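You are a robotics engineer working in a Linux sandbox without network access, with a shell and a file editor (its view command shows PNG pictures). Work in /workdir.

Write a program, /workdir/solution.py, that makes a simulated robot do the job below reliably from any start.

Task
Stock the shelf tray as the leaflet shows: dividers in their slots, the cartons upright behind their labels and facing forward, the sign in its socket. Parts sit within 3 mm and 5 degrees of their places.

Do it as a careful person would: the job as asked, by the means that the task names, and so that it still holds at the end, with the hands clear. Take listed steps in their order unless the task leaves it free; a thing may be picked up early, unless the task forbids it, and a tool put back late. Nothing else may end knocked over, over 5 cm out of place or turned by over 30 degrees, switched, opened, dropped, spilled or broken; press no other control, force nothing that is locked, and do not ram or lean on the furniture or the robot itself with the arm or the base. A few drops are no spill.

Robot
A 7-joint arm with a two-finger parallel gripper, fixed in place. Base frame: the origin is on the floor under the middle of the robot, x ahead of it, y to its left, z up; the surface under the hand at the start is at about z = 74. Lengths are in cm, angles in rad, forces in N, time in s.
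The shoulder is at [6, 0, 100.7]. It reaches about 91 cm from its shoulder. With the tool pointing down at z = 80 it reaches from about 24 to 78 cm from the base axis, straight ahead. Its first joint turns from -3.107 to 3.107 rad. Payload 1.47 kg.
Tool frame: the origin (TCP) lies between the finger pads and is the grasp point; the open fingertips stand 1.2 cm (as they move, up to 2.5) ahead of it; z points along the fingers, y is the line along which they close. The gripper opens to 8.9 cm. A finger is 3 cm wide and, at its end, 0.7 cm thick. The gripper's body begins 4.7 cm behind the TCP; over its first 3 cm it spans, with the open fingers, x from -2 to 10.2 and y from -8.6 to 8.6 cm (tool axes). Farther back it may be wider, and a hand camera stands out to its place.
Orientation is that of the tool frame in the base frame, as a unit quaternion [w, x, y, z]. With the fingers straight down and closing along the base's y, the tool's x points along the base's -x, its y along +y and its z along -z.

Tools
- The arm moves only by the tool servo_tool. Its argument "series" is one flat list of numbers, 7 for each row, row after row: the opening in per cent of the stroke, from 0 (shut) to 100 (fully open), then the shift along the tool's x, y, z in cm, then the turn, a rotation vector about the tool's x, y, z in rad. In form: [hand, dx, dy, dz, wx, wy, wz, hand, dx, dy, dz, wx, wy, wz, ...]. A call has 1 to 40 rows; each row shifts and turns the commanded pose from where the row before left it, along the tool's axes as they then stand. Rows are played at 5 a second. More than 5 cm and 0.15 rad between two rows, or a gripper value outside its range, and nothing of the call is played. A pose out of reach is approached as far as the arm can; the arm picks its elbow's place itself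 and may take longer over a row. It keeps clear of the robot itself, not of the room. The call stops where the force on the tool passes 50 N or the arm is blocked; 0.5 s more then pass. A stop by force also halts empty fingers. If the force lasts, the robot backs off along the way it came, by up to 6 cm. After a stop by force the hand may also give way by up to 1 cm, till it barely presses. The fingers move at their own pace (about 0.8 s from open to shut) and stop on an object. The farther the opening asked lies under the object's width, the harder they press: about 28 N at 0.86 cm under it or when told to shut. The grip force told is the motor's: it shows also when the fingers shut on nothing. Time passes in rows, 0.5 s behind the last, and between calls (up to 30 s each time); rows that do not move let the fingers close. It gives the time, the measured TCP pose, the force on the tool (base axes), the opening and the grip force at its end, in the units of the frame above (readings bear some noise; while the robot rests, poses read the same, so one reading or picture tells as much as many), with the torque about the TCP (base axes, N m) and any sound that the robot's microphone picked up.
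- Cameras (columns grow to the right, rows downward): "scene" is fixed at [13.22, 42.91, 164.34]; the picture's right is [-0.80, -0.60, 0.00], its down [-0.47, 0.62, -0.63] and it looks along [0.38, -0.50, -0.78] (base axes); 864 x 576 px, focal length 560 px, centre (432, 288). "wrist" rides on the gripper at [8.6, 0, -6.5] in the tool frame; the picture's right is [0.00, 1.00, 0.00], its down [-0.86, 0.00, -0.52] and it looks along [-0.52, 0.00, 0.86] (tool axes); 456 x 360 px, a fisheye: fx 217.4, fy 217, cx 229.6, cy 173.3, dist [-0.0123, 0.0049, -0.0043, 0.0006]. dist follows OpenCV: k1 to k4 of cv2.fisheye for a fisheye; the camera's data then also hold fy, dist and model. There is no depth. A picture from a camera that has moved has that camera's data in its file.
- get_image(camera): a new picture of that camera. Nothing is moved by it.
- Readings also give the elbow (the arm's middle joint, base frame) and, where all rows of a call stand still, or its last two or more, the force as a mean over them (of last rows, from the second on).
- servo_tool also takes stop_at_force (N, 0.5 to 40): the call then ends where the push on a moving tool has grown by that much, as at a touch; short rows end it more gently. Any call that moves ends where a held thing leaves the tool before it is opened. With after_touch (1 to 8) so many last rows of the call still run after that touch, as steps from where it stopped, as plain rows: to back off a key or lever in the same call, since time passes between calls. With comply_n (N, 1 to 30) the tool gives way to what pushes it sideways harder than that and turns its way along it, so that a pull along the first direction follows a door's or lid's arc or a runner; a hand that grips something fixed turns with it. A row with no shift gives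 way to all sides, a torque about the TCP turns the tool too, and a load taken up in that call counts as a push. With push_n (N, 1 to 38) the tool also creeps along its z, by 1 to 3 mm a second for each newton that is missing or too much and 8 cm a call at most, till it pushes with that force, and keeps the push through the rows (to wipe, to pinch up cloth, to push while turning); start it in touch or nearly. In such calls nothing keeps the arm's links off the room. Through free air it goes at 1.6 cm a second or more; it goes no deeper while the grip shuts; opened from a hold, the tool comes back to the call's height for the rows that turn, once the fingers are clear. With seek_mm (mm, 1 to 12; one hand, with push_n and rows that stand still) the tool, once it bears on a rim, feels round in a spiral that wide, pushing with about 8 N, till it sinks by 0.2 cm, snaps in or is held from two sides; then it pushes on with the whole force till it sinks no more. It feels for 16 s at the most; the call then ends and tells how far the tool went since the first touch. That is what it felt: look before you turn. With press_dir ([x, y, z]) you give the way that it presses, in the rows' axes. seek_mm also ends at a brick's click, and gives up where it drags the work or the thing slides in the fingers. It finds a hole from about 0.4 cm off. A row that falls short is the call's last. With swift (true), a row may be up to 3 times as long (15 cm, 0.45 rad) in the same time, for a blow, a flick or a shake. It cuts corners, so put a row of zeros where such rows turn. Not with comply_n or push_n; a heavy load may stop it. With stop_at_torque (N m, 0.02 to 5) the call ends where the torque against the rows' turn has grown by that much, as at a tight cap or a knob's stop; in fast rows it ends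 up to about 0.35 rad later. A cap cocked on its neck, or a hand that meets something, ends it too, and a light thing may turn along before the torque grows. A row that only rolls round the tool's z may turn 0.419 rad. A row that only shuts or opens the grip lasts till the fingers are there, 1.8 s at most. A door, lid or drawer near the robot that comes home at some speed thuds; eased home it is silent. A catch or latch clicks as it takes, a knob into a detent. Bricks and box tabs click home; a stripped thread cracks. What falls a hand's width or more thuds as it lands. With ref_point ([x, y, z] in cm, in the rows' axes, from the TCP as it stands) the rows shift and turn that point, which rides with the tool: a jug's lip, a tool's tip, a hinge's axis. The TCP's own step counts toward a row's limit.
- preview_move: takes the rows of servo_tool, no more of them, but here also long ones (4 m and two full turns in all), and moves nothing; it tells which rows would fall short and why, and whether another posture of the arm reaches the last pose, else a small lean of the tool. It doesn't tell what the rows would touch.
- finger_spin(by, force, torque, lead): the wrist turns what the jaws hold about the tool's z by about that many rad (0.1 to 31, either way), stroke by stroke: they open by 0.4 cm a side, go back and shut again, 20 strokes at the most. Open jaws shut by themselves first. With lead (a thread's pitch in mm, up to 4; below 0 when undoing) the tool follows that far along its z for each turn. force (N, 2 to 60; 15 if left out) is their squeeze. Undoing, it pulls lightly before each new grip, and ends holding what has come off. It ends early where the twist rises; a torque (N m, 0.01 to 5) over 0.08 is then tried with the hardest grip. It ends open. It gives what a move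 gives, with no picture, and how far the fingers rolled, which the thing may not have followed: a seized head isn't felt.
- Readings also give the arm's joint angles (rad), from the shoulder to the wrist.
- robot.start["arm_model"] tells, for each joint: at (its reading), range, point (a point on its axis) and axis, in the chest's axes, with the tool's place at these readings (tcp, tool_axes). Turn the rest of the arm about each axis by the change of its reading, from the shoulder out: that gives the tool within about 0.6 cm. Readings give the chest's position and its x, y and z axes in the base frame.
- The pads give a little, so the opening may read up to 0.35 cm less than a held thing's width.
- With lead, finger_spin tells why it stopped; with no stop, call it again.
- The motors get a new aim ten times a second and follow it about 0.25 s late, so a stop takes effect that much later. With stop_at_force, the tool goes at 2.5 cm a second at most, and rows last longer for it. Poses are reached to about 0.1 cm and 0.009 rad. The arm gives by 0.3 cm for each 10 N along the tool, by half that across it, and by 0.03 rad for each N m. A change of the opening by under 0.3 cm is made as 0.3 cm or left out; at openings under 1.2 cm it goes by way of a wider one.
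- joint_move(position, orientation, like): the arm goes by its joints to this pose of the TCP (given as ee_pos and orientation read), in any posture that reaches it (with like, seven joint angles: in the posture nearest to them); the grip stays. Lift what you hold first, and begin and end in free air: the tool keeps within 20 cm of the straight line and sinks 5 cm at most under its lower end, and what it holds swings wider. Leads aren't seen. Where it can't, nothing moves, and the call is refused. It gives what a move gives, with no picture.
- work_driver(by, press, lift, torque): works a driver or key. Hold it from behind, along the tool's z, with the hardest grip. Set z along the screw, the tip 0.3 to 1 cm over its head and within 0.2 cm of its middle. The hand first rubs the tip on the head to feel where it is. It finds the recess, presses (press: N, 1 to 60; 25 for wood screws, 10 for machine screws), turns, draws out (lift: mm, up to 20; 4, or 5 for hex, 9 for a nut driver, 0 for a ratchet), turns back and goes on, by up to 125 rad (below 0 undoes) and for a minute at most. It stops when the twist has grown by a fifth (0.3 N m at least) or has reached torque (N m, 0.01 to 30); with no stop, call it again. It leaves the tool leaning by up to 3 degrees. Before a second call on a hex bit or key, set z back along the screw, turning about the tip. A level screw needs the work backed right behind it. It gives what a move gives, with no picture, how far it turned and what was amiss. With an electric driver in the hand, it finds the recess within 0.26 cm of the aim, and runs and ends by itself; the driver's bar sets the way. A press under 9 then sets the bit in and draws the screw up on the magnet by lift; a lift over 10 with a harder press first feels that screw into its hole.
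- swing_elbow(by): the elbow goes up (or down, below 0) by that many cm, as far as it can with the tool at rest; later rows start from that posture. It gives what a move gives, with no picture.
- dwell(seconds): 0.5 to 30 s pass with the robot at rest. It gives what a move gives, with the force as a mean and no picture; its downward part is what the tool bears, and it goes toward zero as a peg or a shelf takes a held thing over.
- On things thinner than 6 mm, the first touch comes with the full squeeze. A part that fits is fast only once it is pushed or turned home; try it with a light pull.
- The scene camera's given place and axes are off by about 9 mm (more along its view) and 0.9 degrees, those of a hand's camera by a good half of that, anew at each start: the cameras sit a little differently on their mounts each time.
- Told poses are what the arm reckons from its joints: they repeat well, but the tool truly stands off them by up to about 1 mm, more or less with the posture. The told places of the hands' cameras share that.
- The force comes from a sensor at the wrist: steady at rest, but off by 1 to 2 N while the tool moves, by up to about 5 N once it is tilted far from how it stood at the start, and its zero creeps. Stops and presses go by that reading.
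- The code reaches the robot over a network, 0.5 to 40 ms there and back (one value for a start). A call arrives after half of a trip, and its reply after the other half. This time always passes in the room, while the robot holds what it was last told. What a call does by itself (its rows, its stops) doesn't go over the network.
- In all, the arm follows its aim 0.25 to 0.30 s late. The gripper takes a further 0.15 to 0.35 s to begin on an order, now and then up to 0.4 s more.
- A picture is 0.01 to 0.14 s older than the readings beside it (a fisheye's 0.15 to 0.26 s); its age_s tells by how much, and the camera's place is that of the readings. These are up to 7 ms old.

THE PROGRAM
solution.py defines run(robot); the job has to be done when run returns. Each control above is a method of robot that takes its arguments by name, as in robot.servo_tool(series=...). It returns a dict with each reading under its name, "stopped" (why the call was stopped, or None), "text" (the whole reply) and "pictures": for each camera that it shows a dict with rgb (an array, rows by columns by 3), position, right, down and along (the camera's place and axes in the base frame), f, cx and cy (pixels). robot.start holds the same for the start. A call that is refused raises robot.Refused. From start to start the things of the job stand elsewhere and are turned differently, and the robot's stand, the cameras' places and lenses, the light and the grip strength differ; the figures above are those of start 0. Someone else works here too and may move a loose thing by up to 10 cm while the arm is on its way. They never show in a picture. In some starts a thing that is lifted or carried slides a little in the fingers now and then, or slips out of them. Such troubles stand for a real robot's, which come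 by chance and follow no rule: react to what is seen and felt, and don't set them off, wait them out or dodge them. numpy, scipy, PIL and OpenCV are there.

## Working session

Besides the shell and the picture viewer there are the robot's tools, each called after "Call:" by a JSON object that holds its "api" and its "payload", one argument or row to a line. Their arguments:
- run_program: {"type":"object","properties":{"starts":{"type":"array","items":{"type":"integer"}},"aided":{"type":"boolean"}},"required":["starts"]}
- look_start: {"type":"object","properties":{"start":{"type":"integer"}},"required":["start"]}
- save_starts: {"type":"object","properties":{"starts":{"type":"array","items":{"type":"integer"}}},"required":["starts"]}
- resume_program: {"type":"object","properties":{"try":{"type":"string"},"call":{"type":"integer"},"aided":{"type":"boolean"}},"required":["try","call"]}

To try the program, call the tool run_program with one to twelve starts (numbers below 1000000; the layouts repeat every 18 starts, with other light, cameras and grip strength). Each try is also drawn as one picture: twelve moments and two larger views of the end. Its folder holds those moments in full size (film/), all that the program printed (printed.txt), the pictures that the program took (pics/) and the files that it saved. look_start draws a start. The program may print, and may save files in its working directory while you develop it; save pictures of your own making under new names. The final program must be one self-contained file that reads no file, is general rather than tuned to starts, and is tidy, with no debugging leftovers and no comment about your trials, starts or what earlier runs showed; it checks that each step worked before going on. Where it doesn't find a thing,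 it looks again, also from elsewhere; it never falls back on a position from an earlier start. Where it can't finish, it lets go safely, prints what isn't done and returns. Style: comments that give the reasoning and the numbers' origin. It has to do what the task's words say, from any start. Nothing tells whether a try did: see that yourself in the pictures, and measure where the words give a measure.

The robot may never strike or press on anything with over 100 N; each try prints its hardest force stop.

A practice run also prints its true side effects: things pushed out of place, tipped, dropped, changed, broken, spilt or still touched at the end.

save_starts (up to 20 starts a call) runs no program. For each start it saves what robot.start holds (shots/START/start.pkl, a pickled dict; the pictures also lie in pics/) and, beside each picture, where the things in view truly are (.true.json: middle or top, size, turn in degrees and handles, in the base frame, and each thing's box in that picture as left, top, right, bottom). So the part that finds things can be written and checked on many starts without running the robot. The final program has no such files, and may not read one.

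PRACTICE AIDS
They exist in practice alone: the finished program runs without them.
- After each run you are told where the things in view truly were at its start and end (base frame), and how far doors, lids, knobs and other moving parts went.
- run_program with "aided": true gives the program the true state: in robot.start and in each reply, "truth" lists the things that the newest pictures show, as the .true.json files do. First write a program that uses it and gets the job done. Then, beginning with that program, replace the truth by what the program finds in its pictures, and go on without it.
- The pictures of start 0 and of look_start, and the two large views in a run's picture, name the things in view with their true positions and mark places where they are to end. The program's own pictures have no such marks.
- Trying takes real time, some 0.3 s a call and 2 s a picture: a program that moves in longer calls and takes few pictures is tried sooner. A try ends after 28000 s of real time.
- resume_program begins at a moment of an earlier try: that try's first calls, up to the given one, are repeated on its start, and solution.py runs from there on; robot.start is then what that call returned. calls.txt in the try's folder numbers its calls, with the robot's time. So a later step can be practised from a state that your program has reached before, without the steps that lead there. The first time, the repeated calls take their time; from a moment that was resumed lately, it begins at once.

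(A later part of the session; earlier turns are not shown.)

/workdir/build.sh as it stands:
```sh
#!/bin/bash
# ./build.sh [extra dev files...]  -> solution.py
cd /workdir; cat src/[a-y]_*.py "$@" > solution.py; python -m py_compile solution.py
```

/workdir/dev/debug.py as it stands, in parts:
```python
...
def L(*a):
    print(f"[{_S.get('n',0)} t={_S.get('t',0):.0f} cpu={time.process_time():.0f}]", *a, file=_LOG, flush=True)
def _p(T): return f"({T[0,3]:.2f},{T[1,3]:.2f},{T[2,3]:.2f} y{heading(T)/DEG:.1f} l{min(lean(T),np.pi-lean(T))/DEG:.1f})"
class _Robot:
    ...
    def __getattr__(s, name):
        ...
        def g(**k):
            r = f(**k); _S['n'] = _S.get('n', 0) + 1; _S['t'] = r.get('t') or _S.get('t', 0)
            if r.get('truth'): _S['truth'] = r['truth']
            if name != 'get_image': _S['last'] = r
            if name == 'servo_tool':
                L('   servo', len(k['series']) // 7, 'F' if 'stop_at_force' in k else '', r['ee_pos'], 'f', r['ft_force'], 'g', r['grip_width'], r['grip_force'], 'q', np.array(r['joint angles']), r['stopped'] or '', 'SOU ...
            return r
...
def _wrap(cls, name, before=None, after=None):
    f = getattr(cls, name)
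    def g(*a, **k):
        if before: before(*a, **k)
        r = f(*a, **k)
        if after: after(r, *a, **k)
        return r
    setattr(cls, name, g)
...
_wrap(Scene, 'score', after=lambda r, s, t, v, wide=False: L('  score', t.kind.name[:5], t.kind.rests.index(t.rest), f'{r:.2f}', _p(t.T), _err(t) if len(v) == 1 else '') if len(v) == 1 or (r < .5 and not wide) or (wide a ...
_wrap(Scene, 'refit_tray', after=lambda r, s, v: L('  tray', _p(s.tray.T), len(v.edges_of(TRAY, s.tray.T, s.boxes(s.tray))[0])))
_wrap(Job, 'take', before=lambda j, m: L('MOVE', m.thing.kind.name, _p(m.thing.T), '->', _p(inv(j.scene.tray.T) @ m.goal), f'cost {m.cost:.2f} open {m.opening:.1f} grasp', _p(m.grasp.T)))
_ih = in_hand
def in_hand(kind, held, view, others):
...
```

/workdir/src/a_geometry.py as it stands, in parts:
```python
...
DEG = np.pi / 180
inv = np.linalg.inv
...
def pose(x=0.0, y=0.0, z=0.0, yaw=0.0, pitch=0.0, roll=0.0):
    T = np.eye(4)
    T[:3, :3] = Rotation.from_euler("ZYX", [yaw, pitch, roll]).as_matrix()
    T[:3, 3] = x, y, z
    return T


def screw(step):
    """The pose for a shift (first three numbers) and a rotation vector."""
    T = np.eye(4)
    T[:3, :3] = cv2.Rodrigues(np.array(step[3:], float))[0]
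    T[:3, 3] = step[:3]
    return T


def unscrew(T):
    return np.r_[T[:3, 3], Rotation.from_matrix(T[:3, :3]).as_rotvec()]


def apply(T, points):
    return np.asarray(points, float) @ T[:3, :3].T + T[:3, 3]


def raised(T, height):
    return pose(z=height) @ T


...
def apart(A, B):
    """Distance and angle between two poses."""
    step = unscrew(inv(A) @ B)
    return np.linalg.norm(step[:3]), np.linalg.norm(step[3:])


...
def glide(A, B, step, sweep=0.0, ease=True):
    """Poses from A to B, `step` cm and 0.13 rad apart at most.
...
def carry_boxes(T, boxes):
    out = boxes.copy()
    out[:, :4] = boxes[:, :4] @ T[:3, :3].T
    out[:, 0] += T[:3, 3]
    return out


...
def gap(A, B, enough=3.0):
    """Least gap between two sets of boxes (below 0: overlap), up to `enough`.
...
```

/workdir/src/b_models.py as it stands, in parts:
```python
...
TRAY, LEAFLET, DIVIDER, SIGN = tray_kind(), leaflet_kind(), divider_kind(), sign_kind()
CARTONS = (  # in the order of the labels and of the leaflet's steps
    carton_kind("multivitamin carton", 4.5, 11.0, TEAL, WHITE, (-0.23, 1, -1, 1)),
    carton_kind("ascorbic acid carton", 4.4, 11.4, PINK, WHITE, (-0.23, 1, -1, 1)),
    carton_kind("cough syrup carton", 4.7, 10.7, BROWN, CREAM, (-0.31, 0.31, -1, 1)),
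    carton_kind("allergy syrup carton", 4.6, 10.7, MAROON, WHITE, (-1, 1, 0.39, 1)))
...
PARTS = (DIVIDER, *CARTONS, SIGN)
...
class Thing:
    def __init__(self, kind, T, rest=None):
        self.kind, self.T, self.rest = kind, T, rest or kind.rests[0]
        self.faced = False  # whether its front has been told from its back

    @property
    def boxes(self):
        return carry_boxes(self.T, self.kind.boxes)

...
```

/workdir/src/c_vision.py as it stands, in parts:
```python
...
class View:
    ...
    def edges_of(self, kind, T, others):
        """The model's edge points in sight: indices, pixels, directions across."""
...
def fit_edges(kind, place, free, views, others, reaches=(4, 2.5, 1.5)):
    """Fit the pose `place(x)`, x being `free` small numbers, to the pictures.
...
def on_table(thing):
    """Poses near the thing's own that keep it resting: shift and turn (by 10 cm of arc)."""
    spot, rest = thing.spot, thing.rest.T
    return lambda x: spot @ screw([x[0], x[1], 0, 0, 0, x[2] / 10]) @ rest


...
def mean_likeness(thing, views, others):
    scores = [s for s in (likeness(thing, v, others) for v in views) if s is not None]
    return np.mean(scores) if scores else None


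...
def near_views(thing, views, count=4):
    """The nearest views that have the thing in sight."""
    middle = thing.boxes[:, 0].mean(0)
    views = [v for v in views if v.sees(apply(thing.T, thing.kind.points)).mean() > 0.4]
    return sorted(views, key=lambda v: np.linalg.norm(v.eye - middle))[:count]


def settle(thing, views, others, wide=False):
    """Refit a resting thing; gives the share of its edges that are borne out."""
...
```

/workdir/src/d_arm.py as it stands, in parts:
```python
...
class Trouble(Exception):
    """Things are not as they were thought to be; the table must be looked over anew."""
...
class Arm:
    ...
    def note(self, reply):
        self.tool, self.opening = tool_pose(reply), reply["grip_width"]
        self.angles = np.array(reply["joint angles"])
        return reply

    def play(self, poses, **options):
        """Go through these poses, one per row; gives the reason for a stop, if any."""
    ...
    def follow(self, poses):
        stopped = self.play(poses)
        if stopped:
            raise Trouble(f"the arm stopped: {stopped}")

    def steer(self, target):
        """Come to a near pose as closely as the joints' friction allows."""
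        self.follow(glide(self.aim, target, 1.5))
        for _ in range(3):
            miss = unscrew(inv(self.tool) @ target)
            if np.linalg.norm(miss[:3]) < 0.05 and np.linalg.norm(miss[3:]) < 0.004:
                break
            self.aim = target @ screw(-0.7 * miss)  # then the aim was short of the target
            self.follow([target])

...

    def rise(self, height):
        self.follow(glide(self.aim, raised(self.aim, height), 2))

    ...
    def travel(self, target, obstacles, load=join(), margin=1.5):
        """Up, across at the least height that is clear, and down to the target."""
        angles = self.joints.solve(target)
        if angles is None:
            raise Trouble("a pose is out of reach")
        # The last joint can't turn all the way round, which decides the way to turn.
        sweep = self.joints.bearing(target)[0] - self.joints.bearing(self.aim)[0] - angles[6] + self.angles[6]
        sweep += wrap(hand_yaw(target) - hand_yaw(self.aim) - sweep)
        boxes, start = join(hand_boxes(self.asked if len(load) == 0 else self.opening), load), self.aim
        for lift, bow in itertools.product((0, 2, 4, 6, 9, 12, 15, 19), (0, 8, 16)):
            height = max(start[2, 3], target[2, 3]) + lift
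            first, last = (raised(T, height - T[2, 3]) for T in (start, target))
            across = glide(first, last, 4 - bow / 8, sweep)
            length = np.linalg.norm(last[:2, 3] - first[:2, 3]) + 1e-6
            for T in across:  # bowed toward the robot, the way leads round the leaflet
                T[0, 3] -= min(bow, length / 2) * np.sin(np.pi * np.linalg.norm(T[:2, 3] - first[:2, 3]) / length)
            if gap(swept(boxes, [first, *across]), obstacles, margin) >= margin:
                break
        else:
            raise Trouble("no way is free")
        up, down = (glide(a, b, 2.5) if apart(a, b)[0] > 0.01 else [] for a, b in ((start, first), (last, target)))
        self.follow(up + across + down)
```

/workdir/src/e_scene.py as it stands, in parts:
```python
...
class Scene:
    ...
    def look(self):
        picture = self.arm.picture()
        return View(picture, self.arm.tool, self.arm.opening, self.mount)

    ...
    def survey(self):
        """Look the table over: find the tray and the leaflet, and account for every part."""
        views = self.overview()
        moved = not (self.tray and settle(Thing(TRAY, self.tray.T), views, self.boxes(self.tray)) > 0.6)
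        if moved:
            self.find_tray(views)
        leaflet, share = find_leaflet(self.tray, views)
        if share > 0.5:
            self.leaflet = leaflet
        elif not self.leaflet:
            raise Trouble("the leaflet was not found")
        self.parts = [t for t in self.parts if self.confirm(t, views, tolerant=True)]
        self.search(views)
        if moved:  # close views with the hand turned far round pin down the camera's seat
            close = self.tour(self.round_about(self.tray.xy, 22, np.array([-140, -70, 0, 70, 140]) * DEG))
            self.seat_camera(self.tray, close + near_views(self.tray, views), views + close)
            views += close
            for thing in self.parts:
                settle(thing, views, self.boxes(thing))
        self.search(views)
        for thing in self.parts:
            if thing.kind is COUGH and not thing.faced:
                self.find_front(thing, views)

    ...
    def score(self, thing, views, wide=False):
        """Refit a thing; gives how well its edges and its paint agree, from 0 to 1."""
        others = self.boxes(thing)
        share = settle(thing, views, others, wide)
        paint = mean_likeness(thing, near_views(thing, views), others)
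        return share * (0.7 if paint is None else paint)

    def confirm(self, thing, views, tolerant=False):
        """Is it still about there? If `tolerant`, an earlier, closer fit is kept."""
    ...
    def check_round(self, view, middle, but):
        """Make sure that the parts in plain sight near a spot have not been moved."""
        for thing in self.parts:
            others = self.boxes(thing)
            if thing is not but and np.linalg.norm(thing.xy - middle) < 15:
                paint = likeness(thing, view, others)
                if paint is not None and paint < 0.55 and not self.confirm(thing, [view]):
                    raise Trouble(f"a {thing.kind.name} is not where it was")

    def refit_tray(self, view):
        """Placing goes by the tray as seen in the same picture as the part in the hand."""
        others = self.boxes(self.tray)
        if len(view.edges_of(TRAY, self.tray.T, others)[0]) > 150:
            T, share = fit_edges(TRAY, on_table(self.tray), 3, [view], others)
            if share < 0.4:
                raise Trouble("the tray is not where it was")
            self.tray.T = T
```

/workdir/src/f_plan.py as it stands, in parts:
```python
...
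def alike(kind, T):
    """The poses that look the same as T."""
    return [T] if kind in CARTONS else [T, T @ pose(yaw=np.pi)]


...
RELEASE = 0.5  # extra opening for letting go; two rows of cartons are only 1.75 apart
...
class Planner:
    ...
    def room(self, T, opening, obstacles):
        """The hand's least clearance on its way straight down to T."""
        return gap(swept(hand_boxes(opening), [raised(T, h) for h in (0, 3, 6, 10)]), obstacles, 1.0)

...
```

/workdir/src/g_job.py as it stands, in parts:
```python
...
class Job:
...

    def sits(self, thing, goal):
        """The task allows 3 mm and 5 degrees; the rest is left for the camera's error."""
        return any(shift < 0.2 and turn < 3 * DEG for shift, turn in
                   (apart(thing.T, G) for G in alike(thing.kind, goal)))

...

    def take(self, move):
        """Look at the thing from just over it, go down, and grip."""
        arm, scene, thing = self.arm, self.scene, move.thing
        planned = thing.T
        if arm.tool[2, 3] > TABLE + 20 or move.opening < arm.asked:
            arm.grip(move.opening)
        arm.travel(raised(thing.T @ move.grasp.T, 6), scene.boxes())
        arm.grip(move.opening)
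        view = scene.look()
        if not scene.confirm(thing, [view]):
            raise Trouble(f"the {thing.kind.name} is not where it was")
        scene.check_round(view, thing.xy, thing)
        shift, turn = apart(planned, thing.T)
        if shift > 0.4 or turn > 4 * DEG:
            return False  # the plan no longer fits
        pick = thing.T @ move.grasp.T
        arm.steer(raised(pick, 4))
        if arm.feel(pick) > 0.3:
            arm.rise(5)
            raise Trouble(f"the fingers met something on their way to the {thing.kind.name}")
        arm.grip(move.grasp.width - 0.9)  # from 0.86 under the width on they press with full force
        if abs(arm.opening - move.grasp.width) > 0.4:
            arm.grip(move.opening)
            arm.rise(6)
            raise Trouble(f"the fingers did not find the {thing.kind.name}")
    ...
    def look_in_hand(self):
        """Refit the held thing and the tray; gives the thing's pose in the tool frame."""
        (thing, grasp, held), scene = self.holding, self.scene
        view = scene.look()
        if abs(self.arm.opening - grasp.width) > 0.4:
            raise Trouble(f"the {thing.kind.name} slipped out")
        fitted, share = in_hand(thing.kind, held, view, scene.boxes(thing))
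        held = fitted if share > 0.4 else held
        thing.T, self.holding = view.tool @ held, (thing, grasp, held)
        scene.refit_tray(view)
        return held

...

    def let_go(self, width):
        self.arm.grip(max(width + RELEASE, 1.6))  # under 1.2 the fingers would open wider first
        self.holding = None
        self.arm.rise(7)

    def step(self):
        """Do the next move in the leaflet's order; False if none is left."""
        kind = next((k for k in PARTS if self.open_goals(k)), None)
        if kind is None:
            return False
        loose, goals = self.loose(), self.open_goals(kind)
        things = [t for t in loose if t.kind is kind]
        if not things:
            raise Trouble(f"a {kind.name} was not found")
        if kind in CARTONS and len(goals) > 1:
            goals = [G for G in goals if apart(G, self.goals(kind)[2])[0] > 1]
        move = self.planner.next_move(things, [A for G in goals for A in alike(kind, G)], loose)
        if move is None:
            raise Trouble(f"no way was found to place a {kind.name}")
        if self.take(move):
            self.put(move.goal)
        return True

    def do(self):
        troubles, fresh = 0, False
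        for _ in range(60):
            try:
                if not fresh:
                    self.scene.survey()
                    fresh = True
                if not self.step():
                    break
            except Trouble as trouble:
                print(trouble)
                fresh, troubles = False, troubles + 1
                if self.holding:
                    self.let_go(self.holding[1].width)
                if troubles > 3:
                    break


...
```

```bash
cd /workdir; grep -v -e ' view ' -e servo runs/008_start0/log.txt | sed -n '22,400p' | cut -c1-200 | head -120
```

```text
 ascor0(57.72,-30.57,74.00 y-16.2 l0.0) ascor0(56.73,35.47,74.00 y42.9 l0.0) ascor0(68.09,-42.14,74.00 y64.6 l0.0) multi0(66.73,28.56,74.00 y-79.4 l0.0) multi0(68.11,-32.66,74.00 y-166.8 l0.0) aller0(
[45 t=82 cpu=25] MOVE divider (42.84,24.55,74.00 y6.6 l0.0) -> (-0.00,12.80,0.60 y180.0 l0.0) cost 0.00 open 3.4 grasp (-0.00,-0.00,5.39 y180.0 l0.0)
[50 t=95 cpu=25]   score divid 0 0.74 (42.84,24.58,74.00 y6.7 l0.0) err[ 0.14  0.08  0.   -0.31]
[60 t=118 cpu=26]   inhand 0.97 [ 0.26 -0.1  -0.01] [-0.11 -0.05 -0.05] err[ 0.1   0.05  0.08 -0.06]
[60 t=118 cpu=26]   tray (56.06,-10.02,74.00 y-0.1 l0.0) 402
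[67 t=125 cpu=26]   inhand 0.96 [ 0.02  0.04 -0.04] [ 0.1  -0.23  0.12] err[ 0.07  0.06  0.1  -0.41]
[67 t=125 cpu=26]   tray (56.07,-10.06,74.00 y-0.2 l0.0) 367
[76 t=137 cpu=26]   tray (56.09,-10.02,74.00 y-0.1 l0.0) 548
[76 t=137 cpu=26]   score divid 0 0.64 (56.13,2.83,74.60 y179.9 l0.0) err[ 0.13  0.13  0.   -0.12]
[76 t=137 cpu=29] MOVE divider (40.54,10.60,74.00 y-10.6 l0.0) -> (0.00,6.40,0.60 y0.0 l0.0) cost 0.00 open 3.4 grasp (0.00,0.00,5.39 y0.0 l0.0)
[80 t=144 cpu=29]   score divid 0 0.60 (40.51,10.66,74.00 y-10.7 l0.0) err[0.11 0.06 0.   0.34]
[86 t=156 cpu=29]   inhand 0.96 [-0.02 -0.09 -0.04] [-0.28 -0.    0.08] err[ 0.06  0.06  0.1  -0.31]
[86 t=156 cpu=29]   tray (56.05,-10.03,74.00 y-0.1 l0.0) 367
[93 t=164 cpu=29]   inhand 0.96 [ 0.03 -0.01 -0.02] [0.08 0.05 0.  ] err[ 0.05  0.03  0.1  -0.31]
[93 t=164 cpu=29]   tray (56.06,-10.01,74.00 y-0.1 l0.0) 343
[102 t=175 cpu=29]   tray (56.06,-10.04,74.00 y-0.1 l0.0) 468
[102 t=175 cpu=29]   score divid 0 0.48 (56.11,-3.58,74.60 y-0.3 l0.0) err[ 0.11  0.02  0.   -0.3 ]
[102 t=175 cpu=31] MOVE divider (45.49,17.05,74.00 y-4.4 l0.0) -> (0.00,-0.00,0.60 y180.0 l0.0) cost 0.00 open 3.4 grasp (-0.00,-0.00,5.39 y180.0 l0.0)
[106 t=188 cpu=31]   score divid 0 0.78 (45.49,17.10,74.00 y-4.3 l0.0) err[ 0.09  0.1   0.   -0.31]
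[116 t=210 cpu=31]   inhand 0.94 [ 0.17 -0.08 -0.07] [0.01 0.04 0.03] err[ 0.13  0.05  0.04 -0.49]
[116 t=210 cpu=31]   tray (56.06,-9.98,74.00 y-0.0 l0.0) 318
[123 t=217 cpu=31]   inhand 0.96 [ 0.06 -0.01  0.01] [0.04 0.02 0.02] err[ 0.09  0.06  0.06 -0.06]
[123 t=217 cpu=32]   tray (56.09,-9.99,74.00 y-0.1 l0.0) 294
[132 t=229 cpu=32]   tray (56.06,-10.00,74.00 y-0.1 l0.0) 406
[132 t=229 cpu=32]   score divid 0 0.47 (56.07,-9.99,74.60 y179.7 l0.0) err[ 0.07  0.11  0.   -0.27]
[132 t=229 cpu=33] MOVE divider (43.56,-36.04,74.00 y-1.2 l0.0) -> (0.00,-6.40,0.60 y180.0 l0.0) cost 1.55 open 2.2 grasp (-0.00,-0.00,5.39 y180.0 l0.0)
[136 t=241 cpu=33]   score divid 0 0.81 (43.60,-36.04,74.00 y-1.1 l0.0) err[ 0.1   0.06  0.   -0.08]
[146 t=263 cpu=33]   inhand 0.97 [ 0.23 -0.09 -0.1 ] [ 0.09 -0.28  0.1 ] err[ 0.12 -0.01  0.04 -0.1 ]
[146 t=263 cpu=33]   tray (56.07,-10.00,74.00 y-0.1 l0.0) 244
[153 t=270 cpu=33]   inhand 0.97 [-0.01 -0.04  0.03] [0.06 0.03 0.29] err[ 0.05  0.11  0.02 -0.39]
[153 t=270 cpu=33]   tray (56.05,-9.97,74.00 y-0.1 l0.0) 216
[160 t=280 cpu=33]   tray (56.05,-10.01,74.00 y-0.1 l0.0) 296
[160 t=280 cpu=33]   score divid 0 0.57 (56.03,-16.40,74.60 y179.8 l0.0) err[ 0.03  0.1   0.   -0.18]
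[160 t=280 cpu=33] MOVE divider (40.03,-32.68,74.00 y1.3 l0.0) -> (0.00,-12.80,0.60 y0.0 l0.0) cost 0.70 open 3.4 grasp (-0.44,0.00,5.30 y0.0 l24.0)
[164 t=285 cpu=33]   score divid 0 0.81 (39.99,-32.66,74.00 y1.2 l0.0) err[0.09 0.04 0.   0.18]
[171 t=298 cpu=34]   inhand 0.81 [ 0.06 -0.1  -0.21] [ 0.3  -0.12  0.16] err[ 0.05  0.1   0.22 -0.36]
[171 t=298 cpu=34]   tray (56.06,-9.92,74.00 y-0.0 l0.0) 221
[178 t=306 cpu=34]   inhand 0.96 [0.01 0.06 0.05] [-1.21  0.21 -0.61] err[ 0.1  -0.    0.14  0.02]
[178 t=306 cpu=34]   tray (56.09,-9.96,74.00 y-0.1 l0.0) 188
[184 t=315 cpu=34]   tray (56.07,-9.90,74.00 y-0.0 l0.0) 267
[184 t=315 cpu=34]   score divid 0 0.47 (56.11,-22.75,74.60 y-0.2 l0.0) err[ 0.11  0.05  0.   -0.21]
[184 t=315 cpu=34] MOVE multivitamin carton (66.73,28.56,74.00 y-79.4 l0.0) -> (5.00,9.60,0.60 y-0.0 l0.0) cost 0.00 open 6.7 grasp (0.00,0.00,10.23 y0.0 l0.0)
[188 t=323 cpu=34]   score multi 0 0.77 (66.73,28.61,74.00 y-79.5 l0.0) err[ 0.13  0.11  0.   -0.47]
[197 t=340 cpu=34]   inhand 0.91 [ 0.08 -0.08  0.  ] [0.41 0.09 0.39] err[ 0.02  0.09  0.02 -0.04]
[197 t=340 cpu=34]   tray (56.07,-10.03,74.00 y-0.1 l0.0) 232
[202 t=349 cpu=34]   inhand 0.90 [ 0.05  0.01 -0.02] [-0.08  0.15 -0.2 ] err[0.09 0.1  0.07 0.05]
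[202 t=349 cpu=35]   tray (56.07,-10.07,74.00 y-0.0 l0.0) 175
[211 t=360 cpu=35]   tray (56.07,-10.09,74.00 y0.0 l0.0) 298
[211 t=360 cpu=35]   score multi 0 0.80 (60.98,-0.47,74.60 y0.5 l0.0) err[0.08 0.03 0.   0.48]
[211 t=360 cpu=35] MOVE multivitamin carton (57.61,11.76,74.00 y2.7 l0.0) -> (-5.00,9.60,0.60 y-0.0 l0.0) cost 0.00 open 6.7 grasp (0.00,0.00,10.23 y0.0 l0.0)
[215 t=365 cpu=35]   score multi 0 0.79 (57.57,11.77,74.00 y3.2 l0.0) err[0.07 0.07 0.   0.19]
[224 t=379 cpu=35]   inhand 0.91 [-0.06 -0.09 -0.04] [-0.04  0.14  0.17] err[ 0.03  0.08  0.02 -0.17]
[224 t=379 cpu=35]   tray (56.04,-10.05,74.00 y-0.1 l0.0) 279
[228 t=387 cpu=35]   inhand 0.89 [ 0.04 -0.01  0.02] [-0.1   0.02 -0.1 ] err[ 0.08  0.05  0.   -0.07]
[228 t=387 cpu=35]   tray (56.09,-10.06,74.00 y-0.2 l0.0) 189
[237 t=398 cpu=35]   tray (56.07,-10.05,74.00 y-0.1 l0.0) 259
[237 t=398 cpu=35]   score multi 0 0.65 (51.13,-0.41,74.60 y-0.2 l0.0) err[ 0.03  0.09  0.   -0.24]
[237 t=398 cpu=35] MOVE multivitamin carton (68.11,-32.66,74.00 y-166.8 l0.0) -> (-0.00,9.60,0.60 y-0.0 l0.0) cost 0.18 open 6.7 grasp (0.19,0.00,10.21 y-0.0 l12.0)
[241 t=411 cpu=35]   score multi 0 0.79 (68.12,-32.64,74.00 y-166.8 l0.0) err[0.02 0.06 0.   0.23]
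[251 t=431 cpu=35]   inhand 0.83 [ 0.1  -0.07 -0.02] [ 0.02  0.43 -0.54] err[ 0.02 -0.   -0.03  0.15]
[251 t=431 cpu=35]   tray (56.06,-10.05,74.00 y-0.0 l0.0) 289
[259 t=447 cpu=36]   inhand 0.90 [0.02 0.03 0.01] [-0.53 -0.48 -0.55] err[ 0.07  0.02 -0.07  0.83]
[259 t=447 cpu=36]   tray (56.06,-10.02,74.00 y-0.0 l0.0) 176
[268 t=459 cpu=36]   tray (56.05,-10.03,74.00 y-0.0 l0.0) 248
[268 t=459 cpu=36]   score multi 0 0.76 (56.18,-0.24,74.60 y-1.0 l0.0) err[0.08 0.16 0.   0.  ]
[268 t=459 cpu=36] MOVE multivitamin carton (56.18,-0.24,74.60 y-1.0 l0.0) -> (0.00,9.60,0.60 y-0.0 l0.0) cost 0.00 open 6.7 grasp (0.00,0.00,10.23 y0.0 l0.0)
[272 t=463 cpu=36]   score multi 0 0.77 (56.17,-0.27,74.60 y-1.1 l0.0) err[ 0.07  0.13  0.   -0.05]
[281 t=476 cpu=36]   inhand 0.81 [-0.02 -0.08  0.04] [-0.18  0.33  0.11] err[ 0.07  0.01 -0.03 -0.22]
[281 t=476 cpu=36]   tray (56.07,-10.04,74.00 y-0.1 l0.0) 327
[289 t=491 cpu=36]   inhand 0.80 [0.02 0.01 0.01] [-0.51  0.01 -0.67] err[ 0.05  0.02 -0.03  0.45]
[289 t=491 cpu=36]   tray (56.05,-10.02,74.00 y-0.1 l0.0) 231
[298 t=503 cpu=36]   tray (56.04,-10.02,74.00 y-0.1 l0.0) 282
[298 t=503 cpu=36]   score multi 0 0.78 (56.01,-0.15,74.60 y-1.5 l0.0) err[ 0.11  0.15  0.   -0.47]
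[298 t=503 cpu=36] MOVE multivitamin carton (56.01,-0.15,74.60 y-1.5 l0.0) -> (0.00,9.60,0.60 y0.0 l0.0) cost 0.00 open 6.7 grasp (0.00,0.00,10.23 y0.0 l0.0)
[302 t=506 cpu=36]   score multi 0 0.82 (56.03,-0.12,74.60 y-0.8 l0.0) err[0.13 0.18 0.   0.17]
[311 t=520 cpu=36]   inhand 0.83 [-0.11 -0.09  0.01] [0.18 0.35 0.  ] err[ 0.    0.03  0.04 -0.  ]
[311 t=520 cpu=37]   tray (56.05,-10.06,74.00 y0.0 l0.0) 328
[319 t=535 cpu=37]   inhand 0.86 [0.04 0.02 0.02] [-0.37  0.3  -0.4 ] err[ 0.06 -0.01 -0.03  0.85]
[319 t=535 cpu=37]   tray (56.08,-10.02,74.00 y-0.1 l0.0) 230
[328 t=547 cpu=37]   tray (56.06,-10.04,74.00 y-0.1 l0.0) 287
[328 t=547 cpu=37]   score multi 0 0.73 (55.96,-0.29,74.60 y-0.4 l0.0) err[ 0.06  0.11  0.   -0.45]
[328 t=547 cpu=37] MOVE ascorbic acid carton (57.72,-30.57,74.00 y-16.2 l0.0) -> (-5.00,3.20,0.60 y0.0 l0.0) cost 0.17 open 6.6 grasp (0.00,0.00,10.64 y0.0 l0.0)
[332 t=553 cpu=37]   score ascor 0 0.73 (57.66,-30.55,74.00 y-15.6 l0.0) err[0.06 0.05 0.   0.4 ]
[341 t=568 cpu=37]   inhand 0.86 [-0.01 -0.09  0.09] [-0.2   0.14  0.05] err[ 0.02  0.01 -0.06 -0.28]
[341 t=568 cpu=37]   tray (56.03,-10.01,74.00 y-0.0 l0.0) 274
[349 t=584 cpu=38]   inhand 0.97 [ 0.02 -0.01  0.02] [ 0.15 -0.18  0.04] err[-0.    0.04 -0.03 -0.32]
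[349 t=584 cpu=38]   tray (56.05,-10.10,74.00 y-0.0 l0.0) 198
[358 t=596 cpu=38]   tray (56.04,-10.05,74.00 y-0.1 l0.0) 235
[358 t=596 cpu=38]   score ascor 0 0.75 (51.15,-6.96,74.60 y0.3 l0.0) err[0.05 0.04 0.   0.28]
[358 t=596 cpu=38] MOVE ascorbic acid carton (56.73,35.47,74.00 y42.9 l0.0) -> (5.00,3.20,0.60 y-0.0 l0.0) cost 0.20 open 6.6 grasp (-0.00,0.00,10.64 y90.0 l0.0)
[362 t=605 cpu=38]   score ascor 0 0.84 (56.71,35.51,74.00 y43.1 l0.0) err[0.11 0.11 0.   0.06]
[371 t=621 cpu=38]   inhand 0.98 [-0.02  0.08  0.09] [0.06 0.52 0.19] err[ 0.06  0.04 -0.12 -0.03]
[371 t=621 cpu=38]   tray (56.04,-10.03,74.00 y-0.1 l0.0) 195
[378 t=636 cpu=38]   inhand 0.92 [-0.03 -0.   -0.02] [0.01 0.03 0.22] err[ 0.08 -0.03 -0.09 -0.25]
[378 t=636 cpu=38]   tray (56.04,-10.03,74.00 y-0.1 l0.0) 69
[387 t=648 cpu=38]   tray (56.04,-10.03,74.00 y-0.1 l0.0) 112
[387 t=648 cpu=38]   score ascor 0 0.83 (61.15,-6.89,74.60 y0.2 l0.0) err[0.15 0.01 0.   0.22]
[387 t=648 cpu=39] MOVE ascorbic acid carton (68.09,-42.14,74.00 y64.6 l0.0) -> (-11.02,-22.49,0.00 y0.1 l0.0) cost 1.52 open 6.6 grasp (0.00,0.38,10.56 y-90.0 l24.0)
[391 t=657 cpu=39]   score ascor 0 0.61 (68.06,-42.10,74.00 y64.7 l0.0) err[ 0.06  0.1   0.   -0.26]
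[400 t=674 cpu=39]   inhand 0.98 [-0.23 -0.08  0.08] [-0.31 -0.   -0.11] err[ 0.08  0.12 -0.17 -0.06]
[400 t=674 cpu=39]   tray (56.04,-10.03,74.00 y-0.1 l0.0) 124
[407 t=680 cpu=39]   inhand 0.86 [-0.05 -0.04  0.04] [-0.13  0.3   0.27] err[ 0.06  0.17 -0.2  -0.37]
[407 t=680 cpu=39]   tray (56.04,-10.03,74.00 y-0.1 l0.0) 113
[416 t=692 cpu=39]   tray (56.07,-9.98,74.00 y0.0 l0.0) 211
[416 t=692 cpu=39]   score ascor 0 0.72 (45.03,-32.57,74.00 y0.2 l0.0) err[0.13 0.13 0.   0.15]
[416 t=692 cpu=39] MOVE ascorbic acid carton (45.03,-32.57,74.00 y0.2 l0.0) -> (-0.00,3.20,0.60 y-0.0 l0.0) cost 0.04 open 6.6 grasp (0.00,0.00,10.64 y0.0 l0.0)
[420 t=700 cpu=39]   score ascor 0 0.76 (45.00,-32.61,74.00 y0.1 l0.0) err[0.1  0.09 0.   0.07]
[429 t=715 cpu=40]   inhand 0.93 [-0.11 -0.08  0.05] [0.16 0.3  0.29] err[-0.03  0.02 -0.03  0.05]
[429 t=715 cpu=40]   tray (56.05,-10.00,74.00 y-0.1 l0.0) 279
[437 t=731 cpu=40]   inhand 0.91 [ 0.02 -0.06 -0.01] [ 0.54 -0.07  0.63] err[ 0.02  0.11 -0.01 -0.92]
[437 t=731 cpu=40]   tray (56.05,-9.98,74.00 y-0.1 l0.0) 225
[446 t=742 cpu=40]   tray (56.03,-10.02,74.00 y-0.0 l0.0) 266
[446 t=742 cpu=40]   score ascor 0 0.71 (55.98,-7.00,74.60 y0.8 l0.0) err[ 0.08  0.1   0.   -0.2 ]
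[446 t=742 cpu=40] MOVE cough syrup carton (56.44,22.60,74.00 y94.7 l0.0) -> (4.93,-3.20,0.60 y0.0 l0.0) cost 0.20 open 6.9 grasp (-0.00,0.00,9.91 y90.0 l0.0)
[451 t=755 cpu=40]   score cough 0 0.63 (56.43,22.61,74.00 y94.7 l0.0) err[ 0.13  0.01  0.05 -0.28]
[460 t=772 cpu=41]   inhand 0.81 [0.12 0.06 0.07] [0.02 0.23 0.84] err[ 0.01  0.05 -0.03 -1.  ]
[460 t=772 cpu=41]   tray (56.04,-9.99,74.00 y-0.0 l0.0) 223
[468 t=787 cpu=41]   inhand 0.67 [0.   0.05 0.  ] [ 0.25 -0.29 -0.77] err[ 0.09  0.02 -0.    0.06]
[468 t=787 cpu=41]   tray (56.04,-9.99,74.00 y-0.0 l0.0) 78
[476 t=798 cpu=41]   tray (56.04,-9.99,74.00 y-0.0 l0.0) 135
```

```bash
cd /workdir; grep -v -e ' view ' -e servo -e '  tray' -e inhand runs/008_start0/log.txt | awk '/^\[4[7-9]|^\[[5-9][0-9][0-9] /' | cut -c1-170 | head -60; grep servo runs/008_start0/log.txt | awk -F'[][]' '$2+0>=250 && $2+0<=268' | cut -c1-170
```

```text
[476 t=798 cpu=41]   score cough 0 0.60 (60.99,-13.09,74.60 y-0.1 l0.0) err[ 0.09  0.11  0.05 -0.1 ]
[476 t=798 cpu=41] MOVE ascorbic acid carton (51.15,-6.96,74.60 y0.3 l0.0) -> (-5.00,3.20,0.60 y-0.0 l0.0) cost 2.12 open 5.4 grasp (0.00,0.00,10.64 y0.0 l0.0)
[480 t=805 cpu=41]   score ascor 0 0.72 (51.16,-6.94,74.60 y0.2 l0.0) err[0.06 0.06 0.   0.21]
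[506 t=845 cpu=41]   score ascor 0 0.73 (51.09,-6.82,74.60 y1.0 l0.0) err[ 0.09 -0.02  0.   -0.04]
[506 t=845 cpu=42] MOVE cough syrup carton (52.18,-49.08,74.00 y-106.8 l0.0) -> (-4.93,-3.20,0.60 y0.0 l0.0) cost 0.20 open 6.9 grasp (-0.00,0.00,9.91 y90.0 l0.0)
[510 t=852 cpu=42]   score cough 0 0.46 (52.12,-49.04,74.00 y-106.2 l0.0) err[ 0.02  0.06  0.05 -0.23]
[535 t=896 cpu=42]   score cough 0 0.53 (51.14,-13.15,74.60 y-0.5 l0.0) err[0.04 0.05 0.05 0.49]
[535 t=896 cpu=42] MOVE ascorbic acid carton (55.98,-7.00,74.60 y0.8 l0.0) -> (-0.00,3.20,0.60 y-0.0 l0.0) cost 1.52 open 5.4 grasp (0.00,0.00,10.64 y0.0 l0.0)
[539 t=903 cpu=42]   score ascor 0 0.71 (55.99,-6.97,74.60 y0.7 l0.0) err[ 0.09  0.13  0.   -0.27]
[564 t=942 cpu=43]   score ascor 0 0.79 (56.12,-6.85,74.60 y0.2 l0.0) err[0.12 0.05 0.   0.24]
[564 t=942 cpu=43] MOVE cough syrup carton (64.61,-49.53,74.00 y-5.1 l0.0) -> (-0.00,-3.20,0.60 y-0.0 l0.0) cost 2.58 open 6.9 grasp (-0.37,0.00,10.53 y0.0 l24.0)
[568 t=950 cpu=43]   score cough 0 0.51 (64.60,-49.55,74.00 y-5.0 l0.0) err[-0.    0.05  0.05  0.02]
[594 t=993 cpu=43]   score cough 0 0.54 (56.16,-13.10,74.60 y0.4 l0.0) err[ 0.06  0.1   0.05 -0.65]
[594 t=993 cpu=44] MOVE allergy syrup carton (50.96,-40.93,74.00 y-80.4 l0.0) -> (4.98,-9.60,0.60 y-0.0 l0.0) cost 0.20 open 6.8 grasp (-0.00,0.00,9.92 y90.0 l0.0)
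[598 t=999 cpu=44]   score aller 0 0.80 (50.96,-40.95,74.00 y-80.4 l0.0) err[ 0.06  0.05  0.05 -0.35]
[624 t=1043 cpu=44]   score aller 0 0.81 (61.04,-19.45,74.60 y-0.6 l0.0) err[ 0.14  0.05  0.05 -0.57]
[624 t=1043 cpu=44] MOVE allergy syrup carton (66.89,12.63,74.00 y17.1 l0.0) -> (-4.98,-9.60,0.60 y0.0 l0.0) cost 0.20 open 6.8 grasp (-0.00,0.00,9.92 y90.0 l0.0)
[628 t=1049 cpu=44]   score aller 0 0.83 (66.92,12.65,74.00 y16.9 l0.0) 
[651 t=1090 cpu=45]   score aller 0 0.84 (51.09,-19.68,74.60 y0.1 l0.0) 
[651 t=1090 cpu=45] MOVE allergy syrup carton (73.48,22.42,74.00 y0.8 l0.0) -> (-0.00,-9.60,0.60 y-0.0 l0.0) cost 0.63 open 6.8 grasp (-0.19,0.00,9.90 y0.0 l12.0)
[655 t=1098 cpu=45]   score aller 0 0.60 (73.45,22.45,74.00 y0.3 l0.0) err[ 0.05  0.05  0.05 -0.72]
[679 t=1140 cpu=45]   score aller 0 0.89 (56.16,-19.31,74.60 y0.1 l0.0) err[0.06 0.09 0.05 0.1 ]
[679 t=1140 cpu=45] MOVE multivitamin carton (60.98,-0.47,74.60 y0.5 l0.0) -> (5.00,9.60,0.60 y0.0 l0.0) cost 2.36 open 5.1 grasp (0.00,0.00,10.23 y0.0 l0.0)
[683 t=1145 cpu=45]   score multi 0 0.76 (61.00,-0.46,74.60 y-0.2 l0.0) err[ 0.1   0.04  0.   -0.15]
[709 t=1185 cpu=46]   score multi 0 0.77 (61.03,-0.24,74.60 y-0.4 l0.0) err[ 0.03  0.06  0.   -0.38]
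[709 t=1185 cpu=46] MOVE multivitamin carton (51.13,-0.41,74.60 y-0.2 l0.0) -> (-5.00,9.60,0.60 y0.0 l0.0) cost 2.36 open 5.1 grasp (0.00,0.00,10.23 y0.0 l0.0)
[713 t=1188 cpu=46]   score multi 0 0.78 (51.14,-0.41,74.60 y-0.5 l0.0) err[ 0.04  0.09  0.   -0.48]
[737 t=1227 cpu=46]   score multi 0 0.73 (50.98,-0.13,74.60 y-0.5 l0.0) err[0.08 0.07 0.   0.46]
[737 t=1227 cpu=46] MOVE ascorbic acid carton (51.09,-6.82,74.60 y1.0 l0.0) -> (-5.00,3.20,0.60 y0.0 l0.0) cost 3.43 open 5.0 grasp (0.20,0.00,11.32 y-0.0 l12.0)
[741 t=1230 cpu=47]   score ascor 0 0.67 (51.10,-6.81,74.60 y1.0 l0.0) err[ 0.1  -0.01  0.   -0.03]
[767 t=1271 cpu=47]   score ascor 0 0.73 (51.04,-6.51,74.60 y0.5 l0.0) err[0.14 0.19 0.   0.52]
[767 t=1271 cpu=75] TROUBLE no way was found to place a ascorbic acid carton
[798 t=1336 cpu=77]   score divid 0 0.30 (56.15,2.86,74.60 y179.9 l0.0) 
[798 t=1336 cpu=77]   score divid 0 0.02 (56.12,-22.79,74.60 y-0.2 l0.0) 
[817 t=1393 cpu=83] SURVEY tray (56.01,-9.83,74.00 y-0.0 l0.0) mount [ 0.44 -0.46 -0.2 ] [-0.18 -0.16  0.02] missing ['divider'] 
[817 t=1393 cpu=83] TROUBLE a divider was not found
[867 t=1492 cpu=90] SURVEY tray (56.01,-9.83,74.00 y-0.0 l0.0) mount [ 0.44 -0.46 -0.2 ] [-0.18 -0.16  0.02] missing ['divider'] 
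[867 t=1492 cpu=90] TROUBLE a divider was not found
[917 t=1590 cpu=98] SURVEY tray (56.01,-9.83,74.00 y-0.0 l0.0) mount [ 0.44 -0.46 -0.2 ] [-0.18 -0.16  0.02] missing ['divider'] 
[917 t=1590 cpu=98] TROUBLE a divider was not found
[917 t=1590 cpu=98] END
[252 t=432 cpu=35]    servo 1  [56.15, -0.58, 98.67] f [0.2, 0.0, -1.4] g 4.47 22.4 q [-0.58  0.34  0.68  1.6  -0.19  1.49  0.14]  
[253 t=433 cpu=35]    servo 1  [56.09, -0.51, 98.75] f [0.3, -0.2, -1.4] g 4.47 22.6 q [-0.58  0.34  0.68  1.6  -0.18  1.49  0.14]  
[254 t=434 cpu=35]    servo 1  [56.09, -0.52, 98.73] f [0.4, 0.0, -1.6] g 4.47 22.7 q [-0.58  0.34  0.68  1.6  -0.18  1.49  0.14]  
[255 t=434 cpu=35]    servo 1  [56.09, -0.51, 98.79] f [-0.2, 0.0, -1.3] g 4.47 23.0 q [-0.58  0.34  0.68  1.6  -0.19  1.5   0.14]  
[256 t=443 cpu=35]    servo 40 F [56.04, -0.58, 91.04] f [0.3, -0.1, -1.3] g 4.47 22.2 q [-0.59  0.4   0.68  1.76 -0.24  1.3   0.17]  
[257 t=446 cpu=35]    servo 12 F [56.03, -0.59, 88.68] f [0.4, -0.3, -1.4] g 4.47 22.2 q [-0.58  0.43  0.67  1.79 -0.26  1.24  0.18]  
[260 t=448 cpu=36]    servo 1  [55.95, -0.54, 88.97] f [0.4, -0.2, -1.6] g 4.47 22.7 q [-0.59  0.41  0.67  1.8  -0.24  1.24  0.18]  
[261 t=448 cpu=36]    servo 1  [56.06, -0.47, 88.86] f [0.4, -0.3, -1.0] g 4.47 22.2 q [-0.59  0.42  0.67  1.8  -0.24  1.23  0.19]  
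[262 t=449 cpu=36]    servo 1  [56.04, -0.45, 88.68] f [0.2, -0.1, -1.2] g 4.47 22.5 q [-0.59  0.42  0.67  1.8  -0.25  1.23  0.18]  
[263 t=450 cpu=36]    servo 1  [56.12, -0.4, 88.79] f [0.4, -0.3, -1.0] g 4.47 22.9 q [-0.58  0.42  0.66  1.79 -0.25  1.23  0.19]  
[264 t=455 cpu=36]    servo 22 F [56.14, -0.5, 84.8] f [0.0, -0.3, 0.6] g 4.47 22.8 q [-0.56  0.48  0.63  1.83 -0.28  1.15  0.21] stopped in row 22: the force on the tool
[265 t=456 cpu=36]    servo 1  [56.14, -0.49, 84.8] f [0.4, -0.1, -0.2] g 5.04 0.1 q [-0.56  0.48  0.63  1.83 -0.28  1.15  0.21]  
[266 t=458 cpu=36]    servo 6  [56.07, -0.47, 91.84] f [0.4, -0.4, 0.0] g 5.04 0.0 q [-0.58  0.38  0.65  1.75 -0.21  1.3   0.17]  
```

View /workdir/runs/008_start0/film.png

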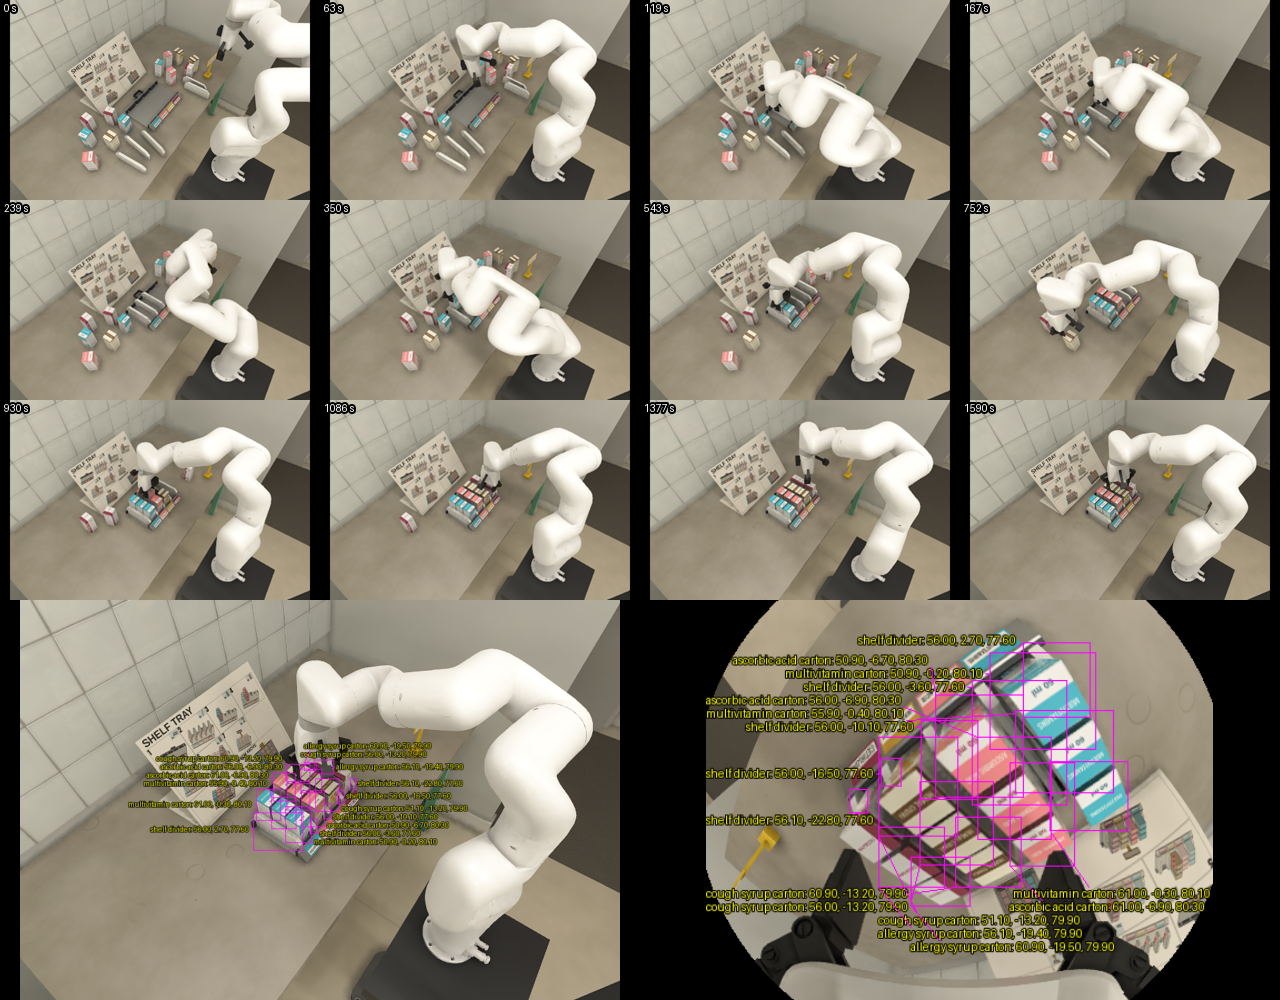

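```bash
cd /workdir; python - <<'E'
p='src/d_arm.py'; s=open(p).read()
a=s.index('    def steer'); b=s.index('    def rise')
s=s[:a]+'''    def steer(self, target, within, point=(0, 0, 0)):
        """Come to a near pose, so that `point` (tool frame) is `within` so much of its plumb line.

        The joints stick until the aim is about 1 mm ahead, so what is missing is added to it.
        """
        self.follow(glide(self.aim, target, 1.5))
        for _ in range(4):
            miss = (apply(target, point) - apply(self.tool, point)) * (1, 1, 0)
            turn = unscrew(inv(self.tool) @ target)[3:]
            turn *= np.linalg.norm(turn) > 0.6 * DEG
            if np.linalg.norm(miss) < within and not turn.any():
                break
            about = pose(*point)
            self.aim = pose(*(-0.6 * miss)) @ target @ about @ screw([0, 0, 0, *(-0.6 * turn)]) @ inv(about)
            self.follow([target])

    def feel(self, target, force=5):
        """Go to the target unless something is touched first; gives the way that is left.

        A stop acts 0.25 s late and the arm gives 0.3 cm per 10 N, so at 1 to 1.7 cm/s
        a touch ends 8 to 14 N over the force asked for.
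        """
        step = np.clip(apart(self.aim, target)[0] / 38, 0.2, 0.34)
        stopped = self.play(glide(self.aim, target, step, ease=False), stop_at_force=force)
        return np.linalg.norm(target[:3, 3] - self.tool[:3, 3]) if stopped else 0.0

'''+s[b:]
s=s.replace('''        self.follow(up + across + down)
''','''        self.follow(up + across + down)
        if abs(self.angles[2]) > 0.35:  # rows let the elbow drift to the side
            self.note(self.robot.swing_elbow(by=25))
''')
open(p,'w').write(s)

p='src/b_models.py'; s=open(p).read()
s=s.replace("        self.faced = False  # whether its front has been told from its back\n","        self.faced = False  # whether its front has been told from its back\n        self.home = None    # its place in the tray, once it has been put there\n")
open(p,'w').write(s)

p='src/e_scene.py'; s=open(p).read()
a=s.index('    def refit_tray')
s=s[:a]+'''    def check_tray(self, view):
        """Its pose is best known from the close views of the survey; only see that it still holds."""
        others = self.boxes(self.tray)
        if len(view.edges_of(TRAY, self.tray.T, others)[0]) > 150:
            T, share = fit_edges(TRAY, on_table(self.tray), 3, [view], others)
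            if share < 0.35 or apart(T, self.tray.T)[0] > 0.4:
                raise Trouble("the tray is not where it was")


'''
s=s.replace('''        paint = mean_likeness(thing, near_views(thing, views), others)
        return''','''        # The paint is matched against a rim of bare table, which it lacks in the tray.
        paint = mean_likeness(thing, near_views(thing, views), others) if thing.home is None else None
        return''')
s=s.replace('''        moved = not (self.tray and settle(Thing(TRAY, self.tray.T), views, self.boxes(self.tray)) > 0.6)
''','''        tray = self.tray and Thing(TRAY, self.tray.T)
        moved = not tray or settle(tray, views, self.boxes(self.tray)) < 0.4 or apart(tray.T, self.tray.T)[0] > 0.4
''')
s=s.replace("if thing is not but and np.linalg","if thing is not but and thing.home is None and np.linalg")
s=s.replace('''        self.parts = [t for t in self.parts if self.confirm(t, views, tolerant=True)]
''','''        # Cartons hide the dividers in the tray, and hem them in.
        stocked = any(t.home is not None for t in self.parts if t.kind in CARTONS) and not moved
        self.parts = [t for t in self.parts
                      if (stocked and t.kind is DIVIDER and t.home is not None) or self.confirm(t, views, tolerant=True)]
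''')
open(p,'w').write(s)

p='src/g_job.py'; s=open(p).read()
a=s.index('    def sits'); b=s.index('    def take')
s=s[:a]+'''    def review(self, thing, within):
        """Note whether a thing sits in one of its places; the task allows 3 mm and 5 degrees."""
        thing.home = None
        for number, goal in enumerate(self.goals(thing.kind)):
            for G in alike(thing.kind, goal):
                shift, turn = apart(thing.T, G)
                if shift < within and turn < 3.5 * DEG:
                    thing.home = number

    def open_places(self, kind):
        taken = {t.home for t in self.scene.parts if t.kind is kind}
        return [n for n in range(kind.count) if n not in taken]

'''+s[b:]
s=s.replace("arm.steer(raised(pick, 4))","arm.steer(raised(pick, 4), 0.15)")
s=s.replace("        scene.refit_tray(view)\n        return held","        scene.check_tray(view)\n        return held")
a=s.index('    def put'); b=s.index('    def let_go')
s=s[:a]+'''    def lower(self, goal, force):
        """Go down in two legs, with a look before each; did the thing come to the floor?"""
        arm, (thing, grasp, _) = self.arm, self.holding
        # The second look is from just over where it gets tight: the socket's rim, the tray's
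        # walls, or for a carton the floor. The last leg aims past the floor and ends by touch.
        for height, within in (({SIGN: 2.3, DIVIDER: 3.1}.get(thing.kind, 0.5), 0.1), (-0.4, 0.05)):
            held = self.look_in_hand()
            target = goal @ inv(held)
            if self.planner.room(target, grasp.width + RELEASE, self.scene.boxes(thing)) < 0:
                raise Trouble(f"the {thing.kind.name} has slid too far in the fingers")
            arm.steer(raised(target, max(thing.T[2, 3] - goal[2, 3], height, 0.3)), within, held[:3, 3])
            if arm.feel(raised(target, height), force) + height > max(height, 0) + 0.25:
                return False
        return True

    def put(self, goal):
        """Carry the held thing over the goal, set it down and look how it stands."""
        arm, scene, (thing, grasp, held) = self.arm, self.scene, self.holding
        load, obstacles = carry_boxes(held, thing.kind.boxes), scene.boxes(thing)
        # Until it is looked at again it may hang up to 2.5 cm lower.
        hover = next(raised(goal, h) for h in np.arange(5.0, 30)
                     if gap(carry_boxes(raised(goal, h), thing.kind.boxes), obstacles) >= 2.5)
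        arm.travel(hover @ inv(held), obstacles, load, 2.4)
        for force in (5, 5, 10, 15):
            if self.lower(goal, force):
                break
            arm.rise(1.5)
        else:
            raise Trouble(f"the {thing.kind.name} does not go down to its place")
        thing.T, thing.rest = goal, thing.kind.rests[0]
        self.review(thing, 0.01)
        self.let_go(grasp.width)
        if not scene.confirm(thing, [scene.look()]):
            raise Trouble(f"the {thing.kind.name} does not stand where it was put")
        self.review(thing, 0.22)

'''+s[b:]
a=s.index('        kind = next((k for k'); b=s.index('        move = self.planner')
s=s[:a]+'''        kind = next((k for k in PARTS if self.open_places(k)), None)
        if kind is None:
            return False
        loose, numbers = [t for t in self.scene.parts if t.home is None], self.open_places(kind)
        things = [t for t in loose if t.kind is kind]
        if not things:
            raise Trouble(f"a {kind.name} was not found")
        if kind in CARTONS and len(numbers) > 1:
            numbers = [n for n in numbers if n < 2]
        goals = [self.goals(kind)[n] for n in numbers]
'''+s[b:]
s=s.replace('''                    fresh = True
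''','''                    for thing in self.scene.parts:
                        self.review(thing, 0.27)
                    fresh = True
''')
s=s.replace("if troubles > 3:","if troubles > 2:")
open(p,'w').write(s)
p='dev/debug.py'; s=open(p).read()
s=s.replace("_wrap(Scene, 'refit_tray'","_wrap(Scene, 'check_tray'").replace("L('  tray', _p(s.tray.T), len(v.edges_of(TRAY, s.tray.T, s.boxes(s.tray))[0]))","0")
s=s.replace("if name == 'servo_tool':","if name == 'swing_elbow': L('   swing', r['ee_pos'], np.array(r['joint angles']), r['stopped'])\n            if name == 'servo_tool':")
s=s.replace("_ih = in_hand","_wrap(Job, 'lower', after=lambda r, j, g, f: L('  lower', r, (inv(g) @ j.arm.tool @ j.holding[2])[:3, 3]))\n_wrap(Job, 'put', after=lambda r, j, g: L('  placed', *[(t.home, (inv(g) @ t.T)[:2, 3]) for t in j.scene.parts if apart(t.T, g)[0] < 2]))\n_ih = in_hand")
open(p,'w').write(s)
E
./build.sh dev/debug.py
```

```text
(no output)
```

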